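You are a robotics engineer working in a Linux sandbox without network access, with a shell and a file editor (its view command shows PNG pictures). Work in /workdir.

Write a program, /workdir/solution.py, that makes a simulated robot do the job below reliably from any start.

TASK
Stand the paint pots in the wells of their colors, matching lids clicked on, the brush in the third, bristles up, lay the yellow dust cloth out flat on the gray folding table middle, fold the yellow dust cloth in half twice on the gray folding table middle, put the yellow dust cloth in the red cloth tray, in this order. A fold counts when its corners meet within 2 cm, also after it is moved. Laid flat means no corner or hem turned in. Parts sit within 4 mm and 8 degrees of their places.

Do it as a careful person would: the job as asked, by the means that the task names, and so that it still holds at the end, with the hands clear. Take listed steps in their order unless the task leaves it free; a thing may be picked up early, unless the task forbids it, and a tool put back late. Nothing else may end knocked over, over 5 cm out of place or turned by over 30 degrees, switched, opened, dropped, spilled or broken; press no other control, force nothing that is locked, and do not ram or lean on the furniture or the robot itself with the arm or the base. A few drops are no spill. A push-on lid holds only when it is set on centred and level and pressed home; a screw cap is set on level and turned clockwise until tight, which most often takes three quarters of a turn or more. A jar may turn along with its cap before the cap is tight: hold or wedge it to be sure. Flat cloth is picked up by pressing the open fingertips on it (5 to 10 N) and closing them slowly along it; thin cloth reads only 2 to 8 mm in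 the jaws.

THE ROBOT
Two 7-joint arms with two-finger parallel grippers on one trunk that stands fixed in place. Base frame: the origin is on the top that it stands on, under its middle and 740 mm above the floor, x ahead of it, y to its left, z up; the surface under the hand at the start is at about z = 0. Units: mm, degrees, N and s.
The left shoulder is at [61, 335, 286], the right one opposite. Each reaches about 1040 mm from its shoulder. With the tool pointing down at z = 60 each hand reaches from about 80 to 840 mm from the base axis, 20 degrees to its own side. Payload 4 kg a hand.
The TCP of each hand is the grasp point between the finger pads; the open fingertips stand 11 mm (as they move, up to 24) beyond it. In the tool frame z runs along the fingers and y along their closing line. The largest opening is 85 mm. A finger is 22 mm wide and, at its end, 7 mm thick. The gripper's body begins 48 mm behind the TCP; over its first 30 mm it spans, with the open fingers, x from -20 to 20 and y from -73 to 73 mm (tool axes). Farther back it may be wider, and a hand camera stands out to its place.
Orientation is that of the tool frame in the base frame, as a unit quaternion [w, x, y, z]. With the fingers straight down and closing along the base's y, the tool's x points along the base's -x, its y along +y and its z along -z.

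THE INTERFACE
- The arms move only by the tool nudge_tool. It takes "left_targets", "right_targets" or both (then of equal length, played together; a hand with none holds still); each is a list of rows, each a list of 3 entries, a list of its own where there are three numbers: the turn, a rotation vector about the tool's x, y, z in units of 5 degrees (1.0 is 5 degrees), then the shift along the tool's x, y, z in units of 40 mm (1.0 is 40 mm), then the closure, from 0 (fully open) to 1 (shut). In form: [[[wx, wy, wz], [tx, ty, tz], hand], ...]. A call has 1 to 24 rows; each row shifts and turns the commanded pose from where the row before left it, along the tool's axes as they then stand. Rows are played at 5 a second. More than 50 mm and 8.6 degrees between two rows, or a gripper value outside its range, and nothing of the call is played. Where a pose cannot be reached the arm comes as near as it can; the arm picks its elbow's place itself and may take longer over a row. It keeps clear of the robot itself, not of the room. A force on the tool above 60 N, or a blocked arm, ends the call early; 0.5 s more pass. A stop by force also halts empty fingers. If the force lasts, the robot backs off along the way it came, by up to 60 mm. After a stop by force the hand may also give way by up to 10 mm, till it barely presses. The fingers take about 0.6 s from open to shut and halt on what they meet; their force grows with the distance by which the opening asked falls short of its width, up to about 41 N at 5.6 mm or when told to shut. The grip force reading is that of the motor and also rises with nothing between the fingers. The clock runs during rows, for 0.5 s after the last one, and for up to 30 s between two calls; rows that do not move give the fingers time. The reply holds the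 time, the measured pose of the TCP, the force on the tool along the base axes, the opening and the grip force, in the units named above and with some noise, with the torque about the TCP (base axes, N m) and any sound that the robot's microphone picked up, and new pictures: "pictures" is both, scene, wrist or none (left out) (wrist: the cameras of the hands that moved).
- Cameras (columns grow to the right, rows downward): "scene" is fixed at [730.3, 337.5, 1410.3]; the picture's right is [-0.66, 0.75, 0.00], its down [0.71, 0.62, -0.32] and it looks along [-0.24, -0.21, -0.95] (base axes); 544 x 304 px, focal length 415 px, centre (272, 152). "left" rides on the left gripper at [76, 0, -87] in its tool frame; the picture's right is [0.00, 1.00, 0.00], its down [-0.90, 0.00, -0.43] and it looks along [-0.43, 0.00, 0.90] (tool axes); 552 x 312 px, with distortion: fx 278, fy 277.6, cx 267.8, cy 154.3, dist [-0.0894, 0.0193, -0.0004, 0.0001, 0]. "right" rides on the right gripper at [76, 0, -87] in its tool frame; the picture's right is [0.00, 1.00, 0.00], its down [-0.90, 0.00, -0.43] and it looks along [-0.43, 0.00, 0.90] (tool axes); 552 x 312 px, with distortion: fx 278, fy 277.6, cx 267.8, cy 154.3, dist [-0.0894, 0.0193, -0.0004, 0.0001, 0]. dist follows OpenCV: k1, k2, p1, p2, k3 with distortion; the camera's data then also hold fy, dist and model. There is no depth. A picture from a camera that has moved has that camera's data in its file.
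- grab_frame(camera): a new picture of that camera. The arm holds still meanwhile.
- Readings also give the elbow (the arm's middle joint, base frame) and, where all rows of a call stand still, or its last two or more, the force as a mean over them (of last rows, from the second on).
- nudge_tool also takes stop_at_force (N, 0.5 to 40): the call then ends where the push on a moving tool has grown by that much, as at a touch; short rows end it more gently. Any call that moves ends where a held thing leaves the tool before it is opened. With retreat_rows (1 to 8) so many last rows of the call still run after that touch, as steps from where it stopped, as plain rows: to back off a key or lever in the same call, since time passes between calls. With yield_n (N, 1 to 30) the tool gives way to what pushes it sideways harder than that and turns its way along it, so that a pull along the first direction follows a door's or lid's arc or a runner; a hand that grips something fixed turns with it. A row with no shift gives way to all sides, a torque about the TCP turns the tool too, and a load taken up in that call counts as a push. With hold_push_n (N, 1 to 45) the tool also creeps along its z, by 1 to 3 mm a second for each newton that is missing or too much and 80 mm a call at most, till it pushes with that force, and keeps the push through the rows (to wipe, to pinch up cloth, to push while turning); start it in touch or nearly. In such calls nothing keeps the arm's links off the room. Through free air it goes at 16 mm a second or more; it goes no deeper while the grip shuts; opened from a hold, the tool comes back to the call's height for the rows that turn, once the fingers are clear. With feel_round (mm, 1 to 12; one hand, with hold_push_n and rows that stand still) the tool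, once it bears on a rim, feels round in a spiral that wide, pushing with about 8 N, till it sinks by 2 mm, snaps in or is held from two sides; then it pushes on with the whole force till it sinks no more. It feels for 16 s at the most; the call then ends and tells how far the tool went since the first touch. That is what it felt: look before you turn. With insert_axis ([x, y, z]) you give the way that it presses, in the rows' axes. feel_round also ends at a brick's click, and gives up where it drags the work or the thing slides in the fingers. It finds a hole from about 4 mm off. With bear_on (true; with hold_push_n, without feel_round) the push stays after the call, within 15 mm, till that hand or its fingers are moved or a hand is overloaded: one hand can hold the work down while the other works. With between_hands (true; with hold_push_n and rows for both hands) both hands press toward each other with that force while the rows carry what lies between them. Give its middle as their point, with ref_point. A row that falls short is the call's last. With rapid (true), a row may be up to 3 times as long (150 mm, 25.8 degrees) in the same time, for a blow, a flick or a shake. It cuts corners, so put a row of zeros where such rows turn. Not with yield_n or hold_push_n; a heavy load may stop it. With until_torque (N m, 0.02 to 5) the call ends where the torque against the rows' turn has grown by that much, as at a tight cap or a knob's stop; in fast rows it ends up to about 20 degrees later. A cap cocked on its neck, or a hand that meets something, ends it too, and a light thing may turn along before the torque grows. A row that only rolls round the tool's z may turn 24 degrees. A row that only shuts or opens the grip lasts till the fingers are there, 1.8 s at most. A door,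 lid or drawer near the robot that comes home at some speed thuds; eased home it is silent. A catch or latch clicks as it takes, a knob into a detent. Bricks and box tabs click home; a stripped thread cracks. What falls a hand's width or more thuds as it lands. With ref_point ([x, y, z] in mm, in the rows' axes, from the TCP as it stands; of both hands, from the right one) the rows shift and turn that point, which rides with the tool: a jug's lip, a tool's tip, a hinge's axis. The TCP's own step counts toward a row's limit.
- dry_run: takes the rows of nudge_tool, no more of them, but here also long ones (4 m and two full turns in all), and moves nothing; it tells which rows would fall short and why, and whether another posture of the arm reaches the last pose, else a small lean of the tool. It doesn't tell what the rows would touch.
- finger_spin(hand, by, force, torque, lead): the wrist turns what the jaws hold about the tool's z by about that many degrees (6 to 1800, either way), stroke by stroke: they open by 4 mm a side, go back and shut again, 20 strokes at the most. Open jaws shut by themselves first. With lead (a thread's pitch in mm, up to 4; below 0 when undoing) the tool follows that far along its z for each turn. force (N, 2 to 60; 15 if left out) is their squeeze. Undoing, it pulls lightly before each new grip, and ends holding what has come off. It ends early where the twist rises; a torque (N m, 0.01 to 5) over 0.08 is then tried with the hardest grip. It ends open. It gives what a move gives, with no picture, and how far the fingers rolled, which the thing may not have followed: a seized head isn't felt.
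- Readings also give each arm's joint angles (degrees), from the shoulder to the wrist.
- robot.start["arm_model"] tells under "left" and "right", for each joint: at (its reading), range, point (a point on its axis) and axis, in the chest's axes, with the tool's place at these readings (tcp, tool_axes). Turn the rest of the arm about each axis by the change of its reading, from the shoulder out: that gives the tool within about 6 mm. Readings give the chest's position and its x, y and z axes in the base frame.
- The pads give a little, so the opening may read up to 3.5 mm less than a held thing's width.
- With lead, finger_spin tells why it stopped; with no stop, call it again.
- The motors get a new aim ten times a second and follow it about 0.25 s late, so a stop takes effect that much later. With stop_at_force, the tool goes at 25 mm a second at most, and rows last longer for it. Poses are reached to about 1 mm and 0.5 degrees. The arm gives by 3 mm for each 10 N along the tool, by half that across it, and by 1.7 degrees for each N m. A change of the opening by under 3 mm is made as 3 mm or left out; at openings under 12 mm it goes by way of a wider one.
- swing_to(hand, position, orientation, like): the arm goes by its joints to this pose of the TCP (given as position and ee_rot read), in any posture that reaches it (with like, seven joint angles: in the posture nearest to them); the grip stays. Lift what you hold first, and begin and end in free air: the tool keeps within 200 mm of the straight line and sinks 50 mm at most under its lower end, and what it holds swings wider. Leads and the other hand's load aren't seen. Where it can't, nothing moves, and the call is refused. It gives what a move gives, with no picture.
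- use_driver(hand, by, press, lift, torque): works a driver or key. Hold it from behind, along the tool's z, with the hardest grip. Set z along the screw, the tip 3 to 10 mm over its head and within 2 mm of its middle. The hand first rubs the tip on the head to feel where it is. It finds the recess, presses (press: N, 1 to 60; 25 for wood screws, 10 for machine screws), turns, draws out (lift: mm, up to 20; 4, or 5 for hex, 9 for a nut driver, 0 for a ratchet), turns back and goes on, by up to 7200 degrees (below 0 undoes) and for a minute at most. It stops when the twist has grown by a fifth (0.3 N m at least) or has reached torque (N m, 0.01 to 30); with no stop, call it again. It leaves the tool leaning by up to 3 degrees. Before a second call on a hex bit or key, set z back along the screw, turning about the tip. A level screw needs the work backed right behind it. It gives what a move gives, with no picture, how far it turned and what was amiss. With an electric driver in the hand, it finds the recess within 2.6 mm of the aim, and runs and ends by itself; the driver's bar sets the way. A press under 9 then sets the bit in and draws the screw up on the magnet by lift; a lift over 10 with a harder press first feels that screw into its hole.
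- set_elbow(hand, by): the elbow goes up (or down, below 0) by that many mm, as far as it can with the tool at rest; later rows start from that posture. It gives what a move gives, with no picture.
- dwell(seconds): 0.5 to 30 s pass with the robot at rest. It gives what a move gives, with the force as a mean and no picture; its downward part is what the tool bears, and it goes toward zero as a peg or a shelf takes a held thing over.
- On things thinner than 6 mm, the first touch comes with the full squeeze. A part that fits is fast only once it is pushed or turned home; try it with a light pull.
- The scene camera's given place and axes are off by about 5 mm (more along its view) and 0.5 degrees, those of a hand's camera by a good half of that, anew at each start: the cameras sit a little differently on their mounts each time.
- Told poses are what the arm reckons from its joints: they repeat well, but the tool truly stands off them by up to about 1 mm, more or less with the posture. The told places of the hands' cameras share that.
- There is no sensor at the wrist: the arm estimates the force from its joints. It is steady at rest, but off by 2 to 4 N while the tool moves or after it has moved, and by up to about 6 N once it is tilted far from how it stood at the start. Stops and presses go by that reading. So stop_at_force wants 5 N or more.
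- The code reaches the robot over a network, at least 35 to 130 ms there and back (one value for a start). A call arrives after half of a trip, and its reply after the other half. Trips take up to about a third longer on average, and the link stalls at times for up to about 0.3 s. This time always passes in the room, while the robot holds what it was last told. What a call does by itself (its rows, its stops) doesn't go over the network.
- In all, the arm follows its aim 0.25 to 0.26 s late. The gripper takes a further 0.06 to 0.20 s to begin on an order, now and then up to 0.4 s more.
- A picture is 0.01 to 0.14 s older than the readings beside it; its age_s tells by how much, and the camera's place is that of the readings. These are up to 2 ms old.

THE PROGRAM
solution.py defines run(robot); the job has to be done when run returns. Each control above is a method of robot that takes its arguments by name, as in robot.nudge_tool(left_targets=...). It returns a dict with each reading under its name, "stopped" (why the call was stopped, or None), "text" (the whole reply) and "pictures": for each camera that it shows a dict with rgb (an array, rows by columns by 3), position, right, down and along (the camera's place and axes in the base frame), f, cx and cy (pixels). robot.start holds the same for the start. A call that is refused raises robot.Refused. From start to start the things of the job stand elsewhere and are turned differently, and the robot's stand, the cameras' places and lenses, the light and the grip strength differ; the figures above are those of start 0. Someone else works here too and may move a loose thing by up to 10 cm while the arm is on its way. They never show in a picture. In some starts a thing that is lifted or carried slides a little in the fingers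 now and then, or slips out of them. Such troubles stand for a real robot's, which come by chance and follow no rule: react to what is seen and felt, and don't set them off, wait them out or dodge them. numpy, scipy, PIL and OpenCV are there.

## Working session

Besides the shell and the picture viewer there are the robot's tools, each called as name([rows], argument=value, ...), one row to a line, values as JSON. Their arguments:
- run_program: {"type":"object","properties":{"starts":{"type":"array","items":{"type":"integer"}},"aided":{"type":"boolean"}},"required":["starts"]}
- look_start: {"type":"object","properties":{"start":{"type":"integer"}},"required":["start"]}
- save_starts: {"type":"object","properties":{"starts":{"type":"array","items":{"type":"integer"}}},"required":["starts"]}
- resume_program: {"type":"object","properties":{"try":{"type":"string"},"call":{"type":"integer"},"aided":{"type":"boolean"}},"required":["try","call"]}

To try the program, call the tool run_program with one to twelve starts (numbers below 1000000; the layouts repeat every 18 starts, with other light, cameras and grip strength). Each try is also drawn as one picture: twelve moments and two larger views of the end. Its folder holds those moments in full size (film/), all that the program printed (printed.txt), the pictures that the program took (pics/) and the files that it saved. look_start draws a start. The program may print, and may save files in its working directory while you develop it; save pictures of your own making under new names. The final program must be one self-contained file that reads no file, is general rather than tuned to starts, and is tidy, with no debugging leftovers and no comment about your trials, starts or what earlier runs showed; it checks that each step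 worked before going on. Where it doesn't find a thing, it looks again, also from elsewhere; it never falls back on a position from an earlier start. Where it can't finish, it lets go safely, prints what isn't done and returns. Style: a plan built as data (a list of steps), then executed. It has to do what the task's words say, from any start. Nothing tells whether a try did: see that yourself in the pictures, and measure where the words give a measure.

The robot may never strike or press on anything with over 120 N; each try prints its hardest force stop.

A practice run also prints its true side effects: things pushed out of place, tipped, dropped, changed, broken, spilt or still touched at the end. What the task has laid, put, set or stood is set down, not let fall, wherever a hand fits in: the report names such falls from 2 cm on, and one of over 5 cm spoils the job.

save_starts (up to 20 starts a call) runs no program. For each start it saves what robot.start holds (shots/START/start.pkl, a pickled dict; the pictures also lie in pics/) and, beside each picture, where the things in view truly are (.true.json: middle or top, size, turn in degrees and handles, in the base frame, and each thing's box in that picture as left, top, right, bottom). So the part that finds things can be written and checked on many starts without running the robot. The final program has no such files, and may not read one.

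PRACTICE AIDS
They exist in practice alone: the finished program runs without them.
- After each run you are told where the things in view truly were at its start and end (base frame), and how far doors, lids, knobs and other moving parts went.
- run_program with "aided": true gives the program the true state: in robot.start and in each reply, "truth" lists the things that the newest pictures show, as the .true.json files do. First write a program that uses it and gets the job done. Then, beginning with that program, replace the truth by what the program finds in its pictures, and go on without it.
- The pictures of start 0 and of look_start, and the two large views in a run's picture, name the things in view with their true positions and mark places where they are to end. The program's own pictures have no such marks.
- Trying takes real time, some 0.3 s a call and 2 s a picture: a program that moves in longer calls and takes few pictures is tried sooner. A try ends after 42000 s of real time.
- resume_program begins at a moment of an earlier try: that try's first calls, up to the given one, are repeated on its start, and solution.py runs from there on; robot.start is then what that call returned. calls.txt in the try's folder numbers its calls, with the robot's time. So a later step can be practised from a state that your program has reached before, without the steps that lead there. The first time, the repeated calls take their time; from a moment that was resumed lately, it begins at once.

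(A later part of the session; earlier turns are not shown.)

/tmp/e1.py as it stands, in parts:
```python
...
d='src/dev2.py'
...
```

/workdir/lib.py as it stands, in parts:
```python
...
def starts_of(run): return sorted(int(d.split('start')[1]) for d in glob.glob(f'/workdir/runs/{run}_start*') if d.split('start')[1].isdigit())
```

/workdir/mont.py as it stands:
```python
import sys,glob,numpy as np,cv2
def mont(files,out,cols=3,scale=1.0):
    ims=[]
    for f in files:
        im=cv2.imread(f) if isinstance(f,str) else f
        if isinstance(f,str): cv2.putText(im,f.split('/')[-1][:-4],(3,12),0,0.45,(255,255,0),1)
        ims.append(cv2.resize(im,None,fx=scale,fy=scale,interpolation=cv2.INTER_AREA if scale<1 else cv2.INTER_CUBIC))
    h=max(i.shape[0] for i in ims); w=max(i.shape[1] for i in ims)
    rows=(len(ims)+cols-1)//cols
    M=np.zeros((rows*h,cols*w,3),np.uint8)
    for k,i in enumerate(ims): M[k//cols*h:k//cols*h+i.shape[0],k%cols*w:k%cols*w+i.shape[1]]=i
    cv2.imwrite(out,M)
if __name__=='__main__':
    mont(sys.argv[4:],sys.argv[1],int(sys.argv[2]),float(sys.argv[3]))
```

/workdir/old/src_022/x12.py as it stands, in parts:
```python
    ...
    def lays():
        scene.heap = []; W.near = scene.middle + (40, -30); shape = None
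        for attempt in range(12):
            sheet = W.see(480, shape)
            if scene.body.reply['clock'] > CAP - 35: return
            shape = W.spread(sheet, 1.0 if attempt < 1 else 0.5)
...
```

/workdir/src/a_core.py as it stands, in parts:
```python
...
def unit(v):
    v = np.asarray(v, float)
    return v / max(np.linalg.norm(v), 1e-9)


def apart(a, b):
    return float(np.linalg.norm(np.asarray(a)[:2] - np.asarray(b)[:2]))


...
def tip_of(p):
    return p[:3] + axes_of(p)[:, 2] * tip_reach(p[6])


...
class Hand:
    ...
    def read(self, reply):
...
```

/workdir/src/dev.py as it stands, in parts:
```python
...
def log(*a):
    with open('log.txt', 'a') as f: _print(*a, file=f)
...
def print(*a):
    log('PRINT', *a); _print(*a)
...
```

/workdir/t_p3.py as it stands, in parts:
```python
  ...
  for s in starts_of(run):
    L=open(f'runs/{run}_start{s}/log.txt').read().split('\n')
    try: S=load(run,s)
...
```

View /workdir/v/a.png

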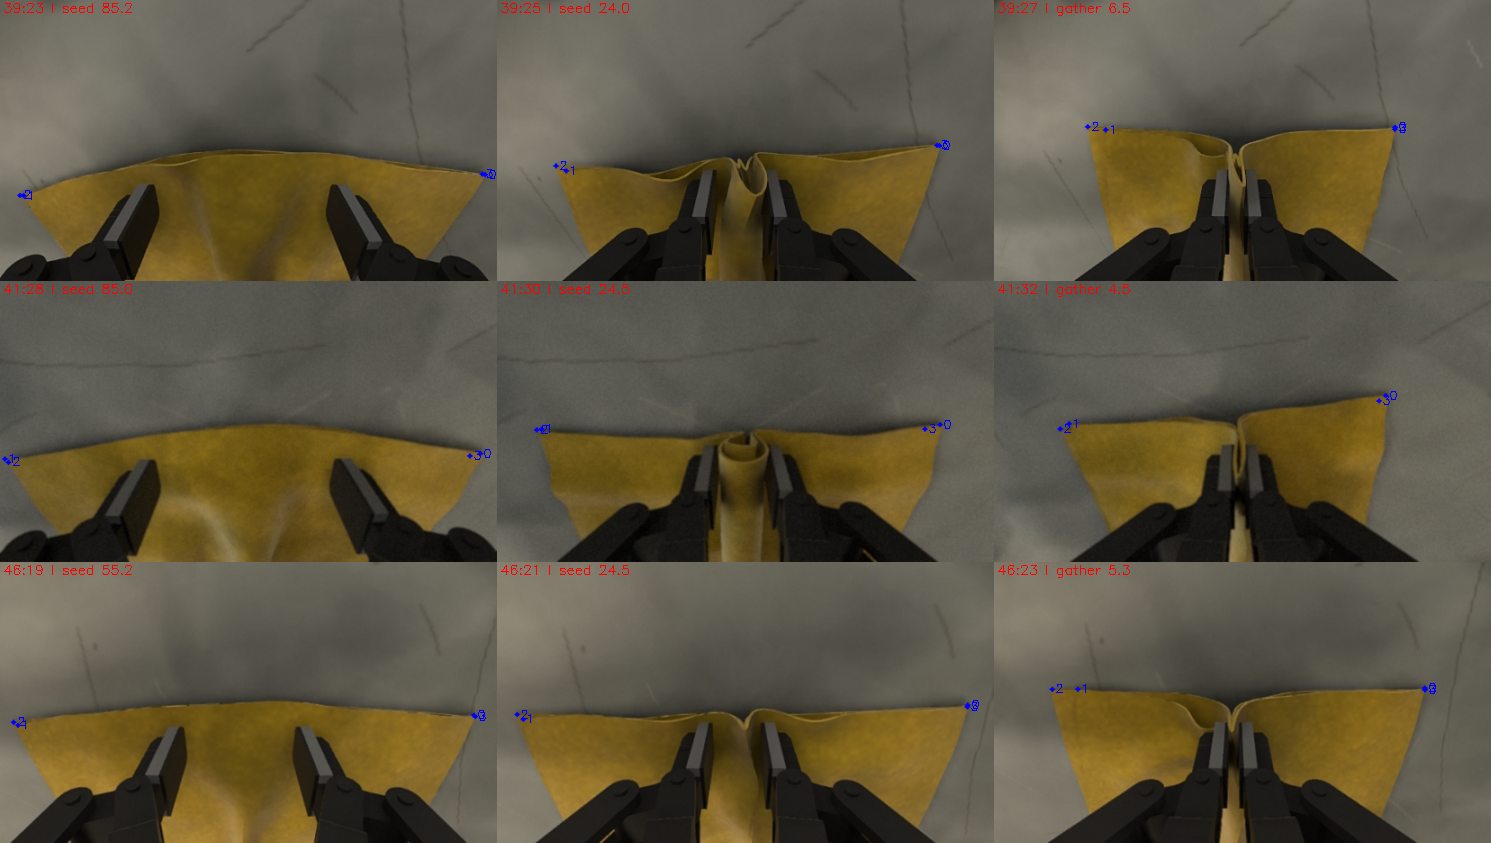

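```bash
cd /workdir
python3 t_seq.py 023 250 1.7 6 36:8,13,16,20 40:8,12,16,20,25 41:8,12,16,21 42:8,13,18 44:8,13,18,23 47:8,12,17,22
```

```text
(no output)
```

View /workdir/v/a.png

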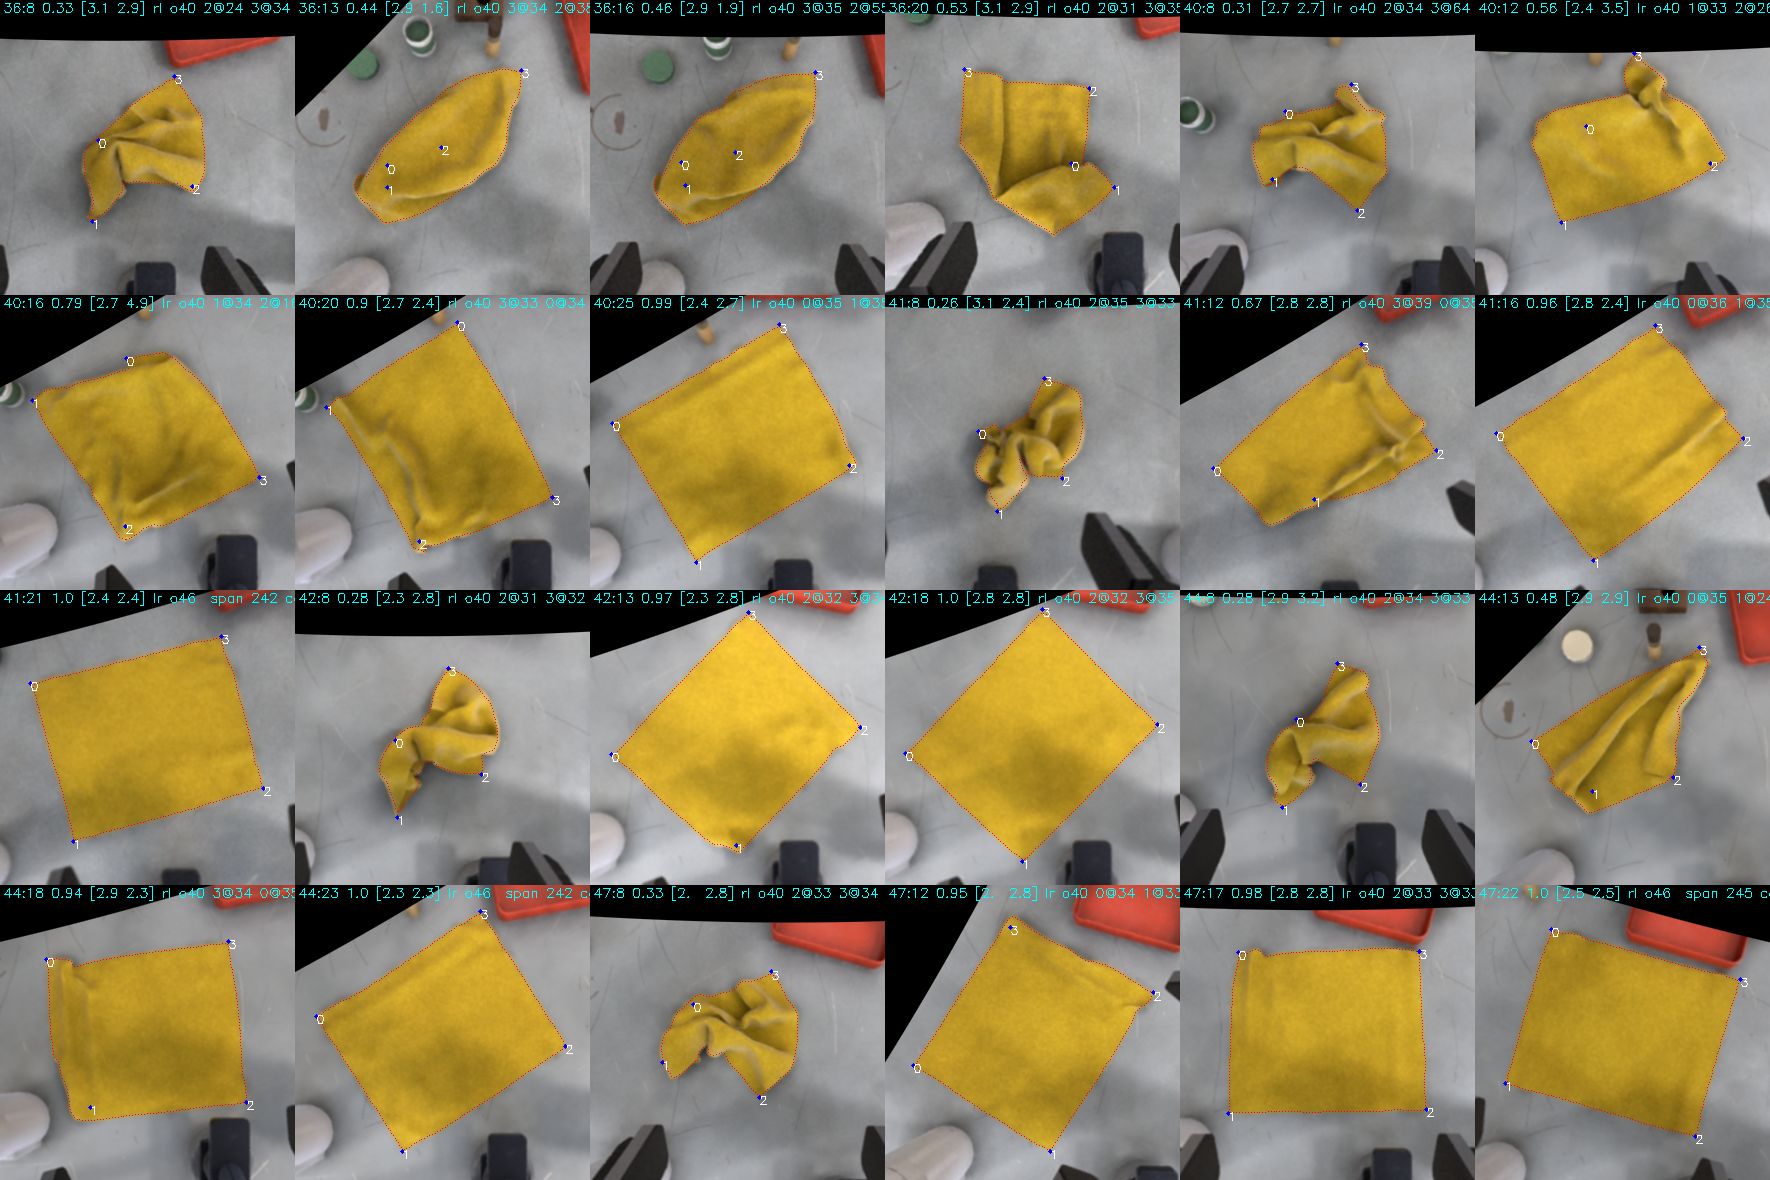

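```bash
cd /workdir; cat > t_taut.py <<'E'
import sys,re
from lib import *
for run in sys.argv[1:]:
  for s in starts_of(run):
    L=open(f'runs/{run}_start{s}/log.txt').read().split('\n'); ser=[]; pin=''; pend=None
    for i,l in enumerate(L):
        if l.startswith('EV') and ' pinch ' in l: pin=re.sub(r' cost.* c(?=-?\d+ \|)',' c',l[3:]).split('|')[0].replace('pinch ','').replace(' o40',''); ser=[]
        if 'hang<glide' in l and l.startswith('[') and L[i+2].startswith('     '):
            try: R=[(np.array(x.split('|')[0].split()[1:],float),np.array(x.split('|')[2].split()[1:],float)) for x in L[i+1:i+3]]
            except Exception: continue
            a,b=(tip_of(p)[:2] for p,_ in R); u=unit(a-b)
            ser.append(f"{apart(a,b):.0f}:{-R[0][1][:2]@u:.0f}/{R[1][1][:2]@u:.0f}"+('!' if 'stopped' in l else '')); op=[p[6] for p,_ in R]
        if l.startswith('EV taut'): pend=f"{run} {s} {pin} {' '.join(ser)} {np.array(op)}"
        if l.startswith('EV') and ' see ' in l and pend: print(pend,'->',re.search(r'open ([\d.]+)',l)[1],l.split('] ')[-1] if '03:' in l or 1 else ''); pend=None
E
python3 t_taut.py 023 | sed 's/ span / s/; s/  */ /g' | cut -c1-210
```

```text
023 36 66 [3.1 2.9] rl 2@24 3@34 s243 c-45 241:-0/2! [0. 2.9] -> 0.44 01:36
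023 36 166 [2.9 1.9] rl 3@35 2@55 s191 c90 185:5/6 [2.9 1.9] -> 0.53 03:242 12:173 01:84 23:216 02:131 13:324
023 36 216 [3.1 2.9] rl 2@31 3@35 s243 c-45 242:1/3 [3.1 2.9] -> 1.0 03:335 12:335 01:274 23:279
023 39 75 [2.5 2.5] rl 2@34 3@63 s161 c-45 157:9/6 [2.5 2. ] -> 0.89 03:327 12:328 01:223 23:261
023 39 129 [2.8 2.8] rl 2@34 3@32 s243 c-45 242:0/0 [2.8 2.8] -> 1.0 03:335 12:331 01:271 23:278
023 40 71 [2.7 2.7] lr 2@34 3@64 s151 c-60 151:1/2 [2.7 2.7] -> 0.56 03:148 12:272 01:168 23:227 02:220 13:312
023 40 151 [2.4 3.5] lr 1@33 2@26 s243 c120 [2.7 2.7] -> 0.79 03:303 12:267 01:176 23:243 02:285 13:409
023 40 213 [2.7 4.9] lr 1@34 2@16 s243 c120 [2.7 2.7] -> 0.9 03:337 12:277 01:264 23:238
023 40 276 [2.7 2.4] rl 3@33 0@34 s304 c30 [2.7 2.7] -> 0.99 03:329 12:307 01:276 23:267
023 41 73 [3.1 2.4] rl 2@35 3@33 s186 c-60 175:9/7 [3.1 2.8] -> 0.67 03:328 12:222 01:180 23:221 02:379 13:275
023 41 127 [2.8 2.8] rl 3@39 0@35 s294 c30 294:1/2 [2.8 2.8] -> 0.96 03:326 12:329 01:273 23:244
023 41 185 [2.8 2.4] lr 0@36 1@35 s243 c105 [2.8 2.8] -> 1.0 03:334 12:335 01:278 23:269
023 42 73 [2.3 2.8] rl 2@31 3@32 s243 c-45 238:6/4 [2.3 2.8] -> 0.97 03:335 12:291 01:263 23:274
023 42 132 [2.3 2.8] rl 2@32 3@34 s243 c-45 [2.3 2.8] -> 1.0 03:337 12:326 01:272 23:277
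023 42 193 [2.8 2.8] rl 2@32 3@35 s243 c-45 [2.3 2.8] -> 1.0 03:335 12:331 01:270 23:276
023 43 79 [3.6 2.8] lr 2@7 3@35 s173 c-90 168:6/7 [3.6 2.8] -> 0.3 03:187 12:174 01:113 23:115 02:283 13:100
023 43 149 [4.8 3.2] rl 2@17 3@23 s191 c-60 195:-2/1! [3.6 0.4] -> 0.27 03:150 12:211 01:70 23:120 02:264 13:93
023 43 277 [4.1 2. ] lr 3@56 2@26 s191 c-90 177:10/11 [3.6 2.4] -> 0.47 03:173 12:155 01:143 23:195 02:274 13:180
023 44 64 [2.9 3.2] rl 2@34 3@33 s243 c-45 245:2/1! [0. 3.2] -> 0.48 03:328 12:140 01:134 23:226 02:249 13:305
023 44 165 [2.9 2.9] lr 0@35 1@24 s243 c105 244:1/2 [2.9 2.9] -> 0.94 03:310 12:264 01:263 23:275
023 44 255 [2.9 2.3] rl 3@34 0@35 s304 c30 302:3/4 [2.9 2.3] -> 1.0 03:330 12:331 01:272 23:272
023 46 72 [2.9 2.4] rl 2@32 3@32 s243 c-45 244:3/2 [2.9 2.4] -> 1.0 03:336 12:331 01:269 23:274
023 47 69 [2. 2.8] rl 2@33 3@34 s243 c-30 240:5/6 [2. 2.8] -> 0.95 03:289 12:321 01:274 23:268
023 47 124 [2. 2.8] lr 0@34 1@33 s243 c90 [2. 2.8] -> 0.98 03:308 12:336 01:275 23:270
023 47 181 [2.8 2.8] lr 2@33 3@33 s243 c-105 [2. 2.8] -> 1.0 03:331 12:335 01:274 23:278
023 49 62 [1.9 4.5] rl 3@34 0@46 s243 c60 222:4/5! [1.9 4. ] -> 0.49 03:210 12:193 01:179 23:185 02:275 13:267
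023 49 118 [2.9 4.5] rl 2@34 3@35 s243 c-45 233:10/8 [1.6 4.5] -> 0.76 03:271 12:330 01:267 23:179 02:430 13:284
023 49 177 [2.9 2.9] rl 0@35 1@32 s243 c60 [1.6 4.5] -> 0.98 03:328 12:328 01:272 23:269
023 49 235 [2.9 2.9] rl 0@34 1@33 s243 c45 [1.6 4.5] -> 1.0 03:332 12:337 01:278 23:269
023 51 93 [3.8 2.4] rl 2@32 3@33 s243 c-120 243:2/2 [2.4 2.4] -> 0.94 03:329 12:300 01:247 23:272
023 51 162 [2.8 2.4] rl 2@33 3@34 s243 c-105 [2.4 2.4] -> 0.95 03:337 12:325 01:246 23:278
023 51 225 [2.8 2.4] rl 2@35 3@34 s243 c-105 [2.4 2.4] -> 0.95 03:334 12:325 01:241 23:277
023 52 100 [2.8 2.4] rl 2@34 3@21 s243 c-45 243:-0/2 [2.8 2.4] -> 1.0 03:323 12:331 01:269 23:257
023 52 178 [2.8 2.4] rl 1@33 2@33 s304 c-30 [2.8 2.4] -> 0.98 03:323 12:332 01:276 23:250
023 52 256 [2.8 2.4] rl 1@33 2@35 s304 c30 [2.8 2.4] -> 0.99 03:325 12:328 01:274 23:255
```

```bash
cd /workdir; sed -i "s/if 'hang<glide' in l and l.startswith/if 'hang<' in l and l.startswith/" t_taut.py;  python3 t_taut.py 023 022 | sed 's/ span / s/; s/  */ /g; s/ 02:.*//' | cut -c5-220
```

```text
36 66 [3.1 2.9] rl 2@24 3@34 s243 c-45 241:-0/2! [0. 2.9] -> 0.44 01:36
36 166 [2.9 1.9] rl 3@35 2@55 s191 c90 185:5/6 [2.9 1.9] -> 0.53 03:242 12:173 01:84 23:216
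36 216 [3.1 2.9] rl 2@31 3@35 s243 c-45 242:1/3 [3.1 2.9] -> 1.0 03:335 12:335 01:274 23:279
39 75 [2.5 2.5] rl 2@34 3@63 s161 c-45 157:9/6 [2.5 2. ] -> 0.89 03:327 12:328 01:223 23:261
39 129 [2.8 2.8] rl 2@34 3@32 s243 c-45 242:0/0 [2.8 2.8] -> 1.0 03:335 12:331 01:271 23:278
40 71 [2.7 2.7] lr 2@34 3@64 s151 c-60 151:1/2 [2.7 2.7] -> 0.56 03:148 12:272 01:168 23:227
40 151 [2.4 3.5] lr 1@33 2@26 s243 c120 [2.7 2.7] -> 0.79 03:303 12:267 01:176 23:243
40 213 [2.7 4.9] lr 1@34 2@16 s243 c120 [2.7 2.7] -> 0.9 03:337 12:277 01:264 23:238
40 276 [2.7 2.4] rl 3@33 0@34 s304 c30 [2.7 2.7] -> 0.99 03:329 12:307 01:276 23:267
41 73 [3.1 2.4] rl 2@35 3@33 s186 c-60 175:9/7 [3.1 2.8] -> 0.67 03:328 12:222 01:180 23:221
41 127 [2.8 2.8] rl 3@39 0@35 s294 c30 294:1/2 [2.8 2.8] -> 0.96 03:326 12:329 01:273 23:244
41 185 [2.8 2.4] lr 0@36 1@35 s243 c105 [2.8 2.8] -> 1.0 03:334 12:335 01:278 23:269
42 73 [2.3 2.8] rl 2@31 3@32 s243 c-45 238:6/4 [2.3 2.8] -> 0.97 03:335 12:291 01:263 23:274
42 132 [2.3 2.8] rl 2@32 3@34 s243 c-45 [2.3 2.8] -> 1.0 03:337 12:326 01:272 23:277
42 193 [2.8 2.8] rl 2@32 3@35 s243 c-45 [2.3 2.8] -> 1.0 03:335 12:331 01:270 23:276
43 79 [3.6 2.8] lr 2@7 3@35 s173 c-90 168:6/7 [3.6 2.8] -> 0.3 03:187 12:174 01:113 23:115
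43 149 [4.8 3.2] rl 2@17 3@23 s191 c-60 195:-2/1! [3.6 0.4] -> 0.27 03:150 12:211 01:70 23:120
43 277 [4.1 2. ] lr 3@56 2@26 s191 c-90 177:10/11 [3.6 2.4] -> 0.47 03:173 12:155 01:143 23:195
44 64 [2.9 3.2] rl 2@34 3@33 s243 c-45 245:2/1! [0. 3.2] -> 0.48 03:328 12:140 01:134 23:226
44 165 [2.9 2.9] lr 0@35 1@24 s243 c105 244:1/2 [2.9 2.9] -> 0.94 03:310 12:264 01:263 23:275
44 255 [2.9 2.3] rl 3@34 0@35 s304 c30 302:3/4 [2.9 2.3] -> 1.0 03:330 12:331 01:272 23:272
46 72 [2.9 2.4] rl 2@32 3@32 s243 c-45 244:3/2 [2.9 2.4] -> 1.0 03:336 12:331 01:269 23:274
47 69 [2. 2.8] rl 2@33 3@34 s243 c-30 240:5/6 [2. 2.8] -> 0.95 03:289 12:321 01:274 23:268
47 124 [2. 2.8] lr 0@34 1@33 s243 c90 [2. 2.8] -> 0.98 03:308 12:336 01:275 23:270
47 181 [2.8 2.8] lr 2@33 3@33 s243 c-105 [2. 2.8] -> 1.0 03:331 12:335 01:274 23:278
49 62 [1.9 4.5] rl 3@34 0@46 s243 c60 222:4/5! [1.9 4. ] -> 0.49 03:210 12:193 01:179 23:185
49 118 [2.9 4.5] rl 2@34 3@35 s243 c-45 233:10/8 [1.6 4.5] -> 0.76 03:271 12:330 01:267 23:179
49 177 [2.9 2.9] rl 0@35 1@32 s243 c60 [1.6 4.5] -> 0.98 03:328 12:328 01:272 23:269
49 235 [2.9 2.9] rl 0@34 1@33 s243 c45 [1.6 4.5] -> 1.0 03:332 12:337 01:278 23:269
51 93 [3.8 2.4] rl 2@32 3@33 s243 c-120 243:2/2 [2.4 2.4] -> 0.94 03:329 12:300 01:247 23:272
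51 162 [2.8 2.4] rl 2@33 3@34 s243 c-105 [2.4 2.4] -> 0.95 03:337 12:325 01:246 23:278
51 225 [2.8 2.4] rl 2@35 3@34 s243 c-105 [2.4 2.4] -> 0.95 03:334 12:325 01:241 23:277
52 100 [2.8 2.4] rl 2@34 3@21 s243 c-45 243:-0/2 [2.8 2.4] -> 1.0 03:323 12:331 01:269 23:257
52 178 [2.8 2.4] rl 1@33 2@33 s304 c-30 [2.8 2.4] -> 0.98 03:323 12:332 01:276 23:250
52 256 [2.8 2.4] rl 1@33 2@35 s304 c30 [2.8 2.4] -> 0.99 03:325 12:328 01:274 23:255
19 184 [2.8 2.8] rl 2@34 3@35 s243 c-45 244:1/1 [2.8 2.8] -> 1.0 03:334 12:332 01:269 23:274
19 395 [2.8 2.8] lr 3@32 1@32 s243 c120 [2.8 2.8] -> 1.0 03:319 12:335 01:274 23:275
19 454 [2.8 2.8] rl 2@36 3@36 s243 c-45 [2.8 2.8] -> 1.0 03:331 12:336 01:274 23:276
20 200 [2.7 2.7] rl 2@33 3@28 s243 c-45 242:3/-0 [2.7 2.7] -> 1.0 03:335 12:329 01:271 23:276
20 411 [2.7 6.6] rl 1@128 3@133 s243 c-60 242:-0/-1 [2.7 6.6] -> 0.51 03:42 12:48
20 510 [2.3 3.5] lr 0@39 2@35 s225 c120 218:6/8 [2.3 3.5] -> 0.48 12:25
28 179 [2.8 2.8] rl 2@33 3@34 s243 c-45 244:0/-1 [2.8 2.8] -> 1.0 03:335 12:332 01:269 23:277
28 296 [3.9 2.8] lr 3@32 1@33 s243 c120 [2.8 2.8] -> 0.48 03:5
28 360 [4.8 2.8] lr 0@32 1@33 s243 c120 [2.8 2.8] -> 0.56 03:21
28 420 [3.9 2.8] lr 3@22 1@33 s243 c120 [2.8 2.8] -> 0.5 03:16
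28 479 [3.6 2.5] lr 3@29 1@33 s238 c120 [2.8 2.8] -> 0.55 03:58
35 202 [2.7 2.7] rl 2@33 3@34 s243 c-60 243:1/-1 [2.7 2.7] -> 1.0 03:335 12:332 01:271 23:273
35 401 [4.6 2.3] lr 3@31 2@35 s243 c120 [2.7 2.7] -> 0.52 03:13
35 463 [9.5 2.7] lr 3@22 1@34 s243 c90 [2.7 2.7] -> 0.59 03:31
38 193 [3. 3.] rl 2@35 3@28 s243 c-45 244:3/-1 [3. 3.] -> 1.0 03:334 12:329 01:269 23:276
38 400 [4.1 2.2] lr 3@35 2@34 s243 c120 [3. 3.] -> 0.5 03:16
38 464 [3. 2.2] rl 1@34 2@6 s304 c-30 303:1/-0 [3. 2.2] -> 0.94 03:305 12:335 01:274 23:240
38 530 [3. 3.] rl 0@34 1@36 s243 c-60 [3. 2.2] -> 1.0 03:329 12:333 01:274 23:266
45 191 [1.9 2.3] lr 2@33 3@33 s243 c-105 241:5/2 [1.9 2.3] -> 0.97 03:337 12:298 01:257 23:272
45 239 [2.3 2.7] lr 2@34 3@35 s243 c-90 [1.9 2.3] -> 1.0 03:335 12:330 01:272 23:278
45 442 [3.4 2.7] lr 3@34 1@33 s243 c120 [1.9 2.3] -> 0.51 03:10
45 500 [3.4 2.7] lr 3@28 1@35 s240 c90 [1.9 2.3] -> 0.55 03:47
46 186 [2.9 2.9] rl 2@32 3@32 s243 c-45 243:2/2 [2.9 2.9] -> 1.0 03:336 12:331 01:269 23:277
48 187 [3.2 2.8] rl 2@32 3@35 s243 c-45 245:1/-1 [3.2 2.8] -> 1.0 03:333 12:332 01:272 23:276
48 391 [2.4 2.8] lr 0@30 1@31 s225 c105 [3.2 2.8] -> 1.0 03:334 12:334 01:274 23:272
50 233 [2.9 2.9] rl 2@33 3@35 s225 c-45 221:7/8 [3.3 3.3] -> 0.99 03:333 12:332 01:271 23:263
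50 321 [2.4 2.4] lr 0@36 1@33 s243 c90 [3.3 3.3] -> 1.0 03:326 12:337 01:273 23:271
53 211 [2.4 2.4] rl 2@34 3@35 s243 c-60 242:0/3 [2.4 2.4] -> 1.0 03:335 12:332 01:273 23:271
53 433 [2. 2.4] lr 3@34 1@28 s243 c120 [2.4 2.4] -> 0.99 03:325 12:334 01:265 23:276
53 497 [2.4 2.4] rl 2@35 3@36 s243 c-45 [2.4 2.4] -> 1.0 03:332 12:335 01:269 23:276
63 187 [2.4 2.8] lr 2@33 3@33 s243 c-105 242:2/1 [2.4 2.8] -> 0.98 03:336 12:291 01:263 23:272
63 238 [2.8 2.8] lr 2@33 3@34 s243 c-105 [2.4 2.8] -> 1.0 03:334 12:326 01:273 23:276
63 350 [3.6 2.8] lr 0@17 2@70 s173 c105 [2.4 2.8] -> 0.45 12:19
63 433 [2.4 6.8] lr 0@40 1@14 s225 c90 [2.4 2.8] -> 0.48 12:20
63 490 [2.4 2.8] lr 0@34 1@35 s234 c90 [2.4 2.8] -> 0.55 12:38
63 556 [2.8 5.2] lr 0@35 2@13 s243 c75 [2.4 2.8] -> 0.59 12:53
64 188 [2.9 2.9] rl 2@33 3@33 s243 c-45 244:-1/2 [2.9 2.9] -> 1.0 03:336 12:333 01:267 23:277
```

```bash
cd /workdir; sed -i "s/if 'hang<' in l and l.startswith/if 'hang' in l and l.startswith/" t_taut.py;  python3 t_taut.py 023 | sed 's/ span / s/; s/  */ /g; s/ 02:.*//' | grep -E " s(243|304) " | cut -c5-220 | sed -E 's/ c-?[0-9]+ / /'
```

```text
36 66 [3.1 2.9] rl 2@24 3@34 s243 146:-1/0 241:-0/2! 233:-0/2 236:-0/1 240:-0/3 245:-0/1 248:-0/0 253:0/-1 [0. 2.9] -> 0.44 01:36
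36 216 [3.1 2.9] rl 2@31 3@35 s243 188:-0/1 242:1/3 243:-1/3 248:0/4 250:2/4 [3.1 2.9] -> 1.0 03:335 12:335 01:274 23:279
39 129 [2.8 2.8] rl 2@34 3@32 s243 237:-1/1 242:0/0 242:0/-0 246:1/-1 251:0/0 253:3/2 255:5/4 [2.8 2.8] -> 1.0 03:335 12:331 01:271 23:278
40 151 [2.4 3.5] lr 1@33 2@26 s243 243:-0/1 243:-0/0 246:-1/0 252:-0/-0 256:-0/0 260:-0/1 264:0/1 [2.4 3.5] -> 0.79 03:303 12:267 01:176 23:243
40 213 [2.7 4.9] lr 1@34 2@16 s243 243:1/-0 243:1/-0 246:2/2 250:2/2 254:2/2 258:1/3 262:1/2 [2.7 4.9] -> 0.9 03:337 12:277 01:264 23:238
40 276 [2.7 2.4] rl 3@33 0@34 s304 301:2/1 304:3/3 [2.7 2.4] -> 0.99 03:329 12:307 01:276 23:267
41 185 [2.8 2.4] lr 0@36 1@35 s243 241:-1/0 243:-0/-0 247:0/1 250:2/4 [2.8 2.4] -> 1.0 03:334 12:335 01:278 23:269
42 73 [2.3 2.8] rl 2@31 3@32 s243 139:-1/-2 238:6/4 240:7/6 [2.3 2.8] -> 0.97 03:335 12:291 01:263 23:274
42 132 [2.3 2.8] rl 2@32 3@34 s243 242:-0/-1 241:-0/-1 245:-0/-0 250:1/-0 253:5/3 [2.3 2.8] -> 1.0 03:337 12:326 01:272 23:277
42 193 [2.8 2.8] rl 2@32 3@35 s243 245:-0/0 245:-0/0 249:-1/0 253:0/1 256:3/2 258:6/5 [2.8 2.8] -> 1.0 03:335 12:331 01:270 23:276
44 64 [2.9 3.2] rl 2@34 3@33 s243 149:2/-0 245:2/1! 236:1/-2 240:2/-0 245:2/0 249:2/0 254:1/1 256:1/1 [0. 3.2] -> 0.48 03:328 12:140 01:134 23:226
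44 165 [2.9 2.9] lr 0@35 1@24 s243 141:0/1 244:1/2 244:0/2 248:0/2 252:1/3 255:2/4 259:2/4 [2.9 2.9] -> 0.94 03:310 12:264 01:263 23:275
44 255 [2.9 2.3] rl 3@34 0@35 s304 285:-1/0 302:3/4 303:3/4 [2.9 2.3] -> 1.0 03:330 12:331 01:272 23:272
46 72 [2.9 2.4] rl 2@32 3@32 s243 162:-1/2 244:3/2 243:2/1 247:5/3 [2.9 2.4] -> 1.0 03:336 12:331 01:269 23:274
47 69 [2. 2.8] rl 2@33 3@34 s243 157:1/1 240:5/6 241:5/7 [2. 2.8] -> 0.95 03:289 12:321 01:274 23:268
47 124 [2. 2.8] lr 0@34 1@33 s243 241:4/5 242:5/5 [2. 2.8] -> 0.98 03:308 12:336 01:275 23:270
47 181 [2.8 2.8] lr 2@33 3@33 s243 244:-1/-1 244:-0/-1 248:-0/0 252:0/1 255:1/3 257:3/3 [2.8 2.8] -> 1.0 03:331 12:335 01:274 23:278
49 62 [1.9 4.5] rl 3@34 0@46 s243 190:-1/-0 222:4/5! 218:1/2 219:2/1 221:4/2 [1.9 4. ] -> 0.49 03:210 12:193 01:179 23:185
49 118 [2.9 4.5] rl 2@34 3@35 s243 189:1/-3 233:10/8 242:11/9 [1.6 4. ] -> 0.76 03:271 12:330 01:267 23:179
49 177 [2.9 2.9] rl 0@35 1@32 s243 242:-0/1 245:0/1 248:1/3 250:3/4 [2.9 2.9] -> 0.98 03:328 12:328 01:272 23:269
49 235 [2.9 2.9] rl 0@34 1@33 s243 244:-1/-1 244:-1/-1 247:-0/0 251:0/-0 255:1/0 259:2/4 [2.9 2.9] -> 1.0 03:332 12:337 01:278 23:269
51 93 [3.8 2.4] rl 2@32 3@33 s243 144:0/1 243:2/2 243:2/2 246:2/1 250:2/1 254:3/3 258:3/3 [2.4 2.4] -> 0.94 03:329 12:300 01:247 23:272
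51 162 [2.8 2.4] rl 2@33 3@34 s243 241:-1/-0 242:-1/-0 245:-0/1 251:0/0 255:0/2 260:1/2 263:3/1 [2.8 2.4] -> 0.95 03:337 12:325 01:246 23:278
51 225 [2.8 2.4] rl 2@35 3@34 s243 243:0/2 243:1/1 246:0/2 250:0/2 255:1/2 258:3/4 [2.8 2.4] -> 0.95 03:334 12:325 01:241 23:277
52 100 [2.8 2.4] rl 2@34 3@21 s243 143:-3/-1 243:-0/2 243:-0/2 248:-0/2 251:-0/2 255:-0/2 258:1/4 261:4/5 [3.2 2.4] -> 1.0 03:323 12:331 01:269 23:257
52 178 [2.8 2.4] rl 1@33 2@33 s304 304:-1/1 304:-1/1 308:1/1 311:1/3 313:4/5 [2.8 2.4] -> 0.98 03:323 12:332 01:276 23:250
52 256 [2.8 2.4] rl 1@33 2@35 s304 304:-2/1 304:-2/1 308:-0/2 312:0/2 316:1/3 318:3/5 [2.8 2.4] -> 0.99 03:325 12:328 01:274 23:255
```

```bash
cd /workdir && ls && wc -l src/*.py && cat build.sh
```

```text
build.sh
close.py
data.pk
ev.sh
ev2.sh
fake.py
heaps.pk
lib.py
mont.py
mounts013.pkl
old
pics
raw.py
runs
shots
show.py
solution.py
src
start0
t_box.py
t_corn.py
t_data.py
t_exp.py
t_f2.py
t_fake.py
t_first.py
t_fit.py
t_flat.py
t_half.py
t_heap.py
t_heaps.py
t_hems.py
t_hv.py
t_p2.py
t_p3.py
t_seek.py
t_seq.py
t_shots.py
t_sides.py
t_taut.py
t_top.py
t_x.py
t_zoom.py
v
   254 src/a_core.py
   346 src/b_plan.py
   183 src/c_sight.py
   280 src/d_things.py
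    58 src/dev.py
    71 src/dev2.py
   375 src/e_parts.py
   133 src/f_sheet.py
   382 src/g_cloth.py
   257 src/h_work.py
    63 src/i_main.py
    94 src/x1.py
   126 src/x10.py
    83 src/x11.py
     9 src/x12.py
    77 src/x2.py
   127 src/x3.py
    85 src/x4.py
   135 src/x5.py
   183 src/x6.py
    17 src/x7.py
     5 src/x8.py
   127 src/x9.py
  3470 total
#!/bin/bash
# usage: build.sh [extra files...]
cd /workdir; cat src/[a-z]_*.py "$@" > solution.py; python3 -c "import ast;ast.parse(open('solution.py').read())"
```

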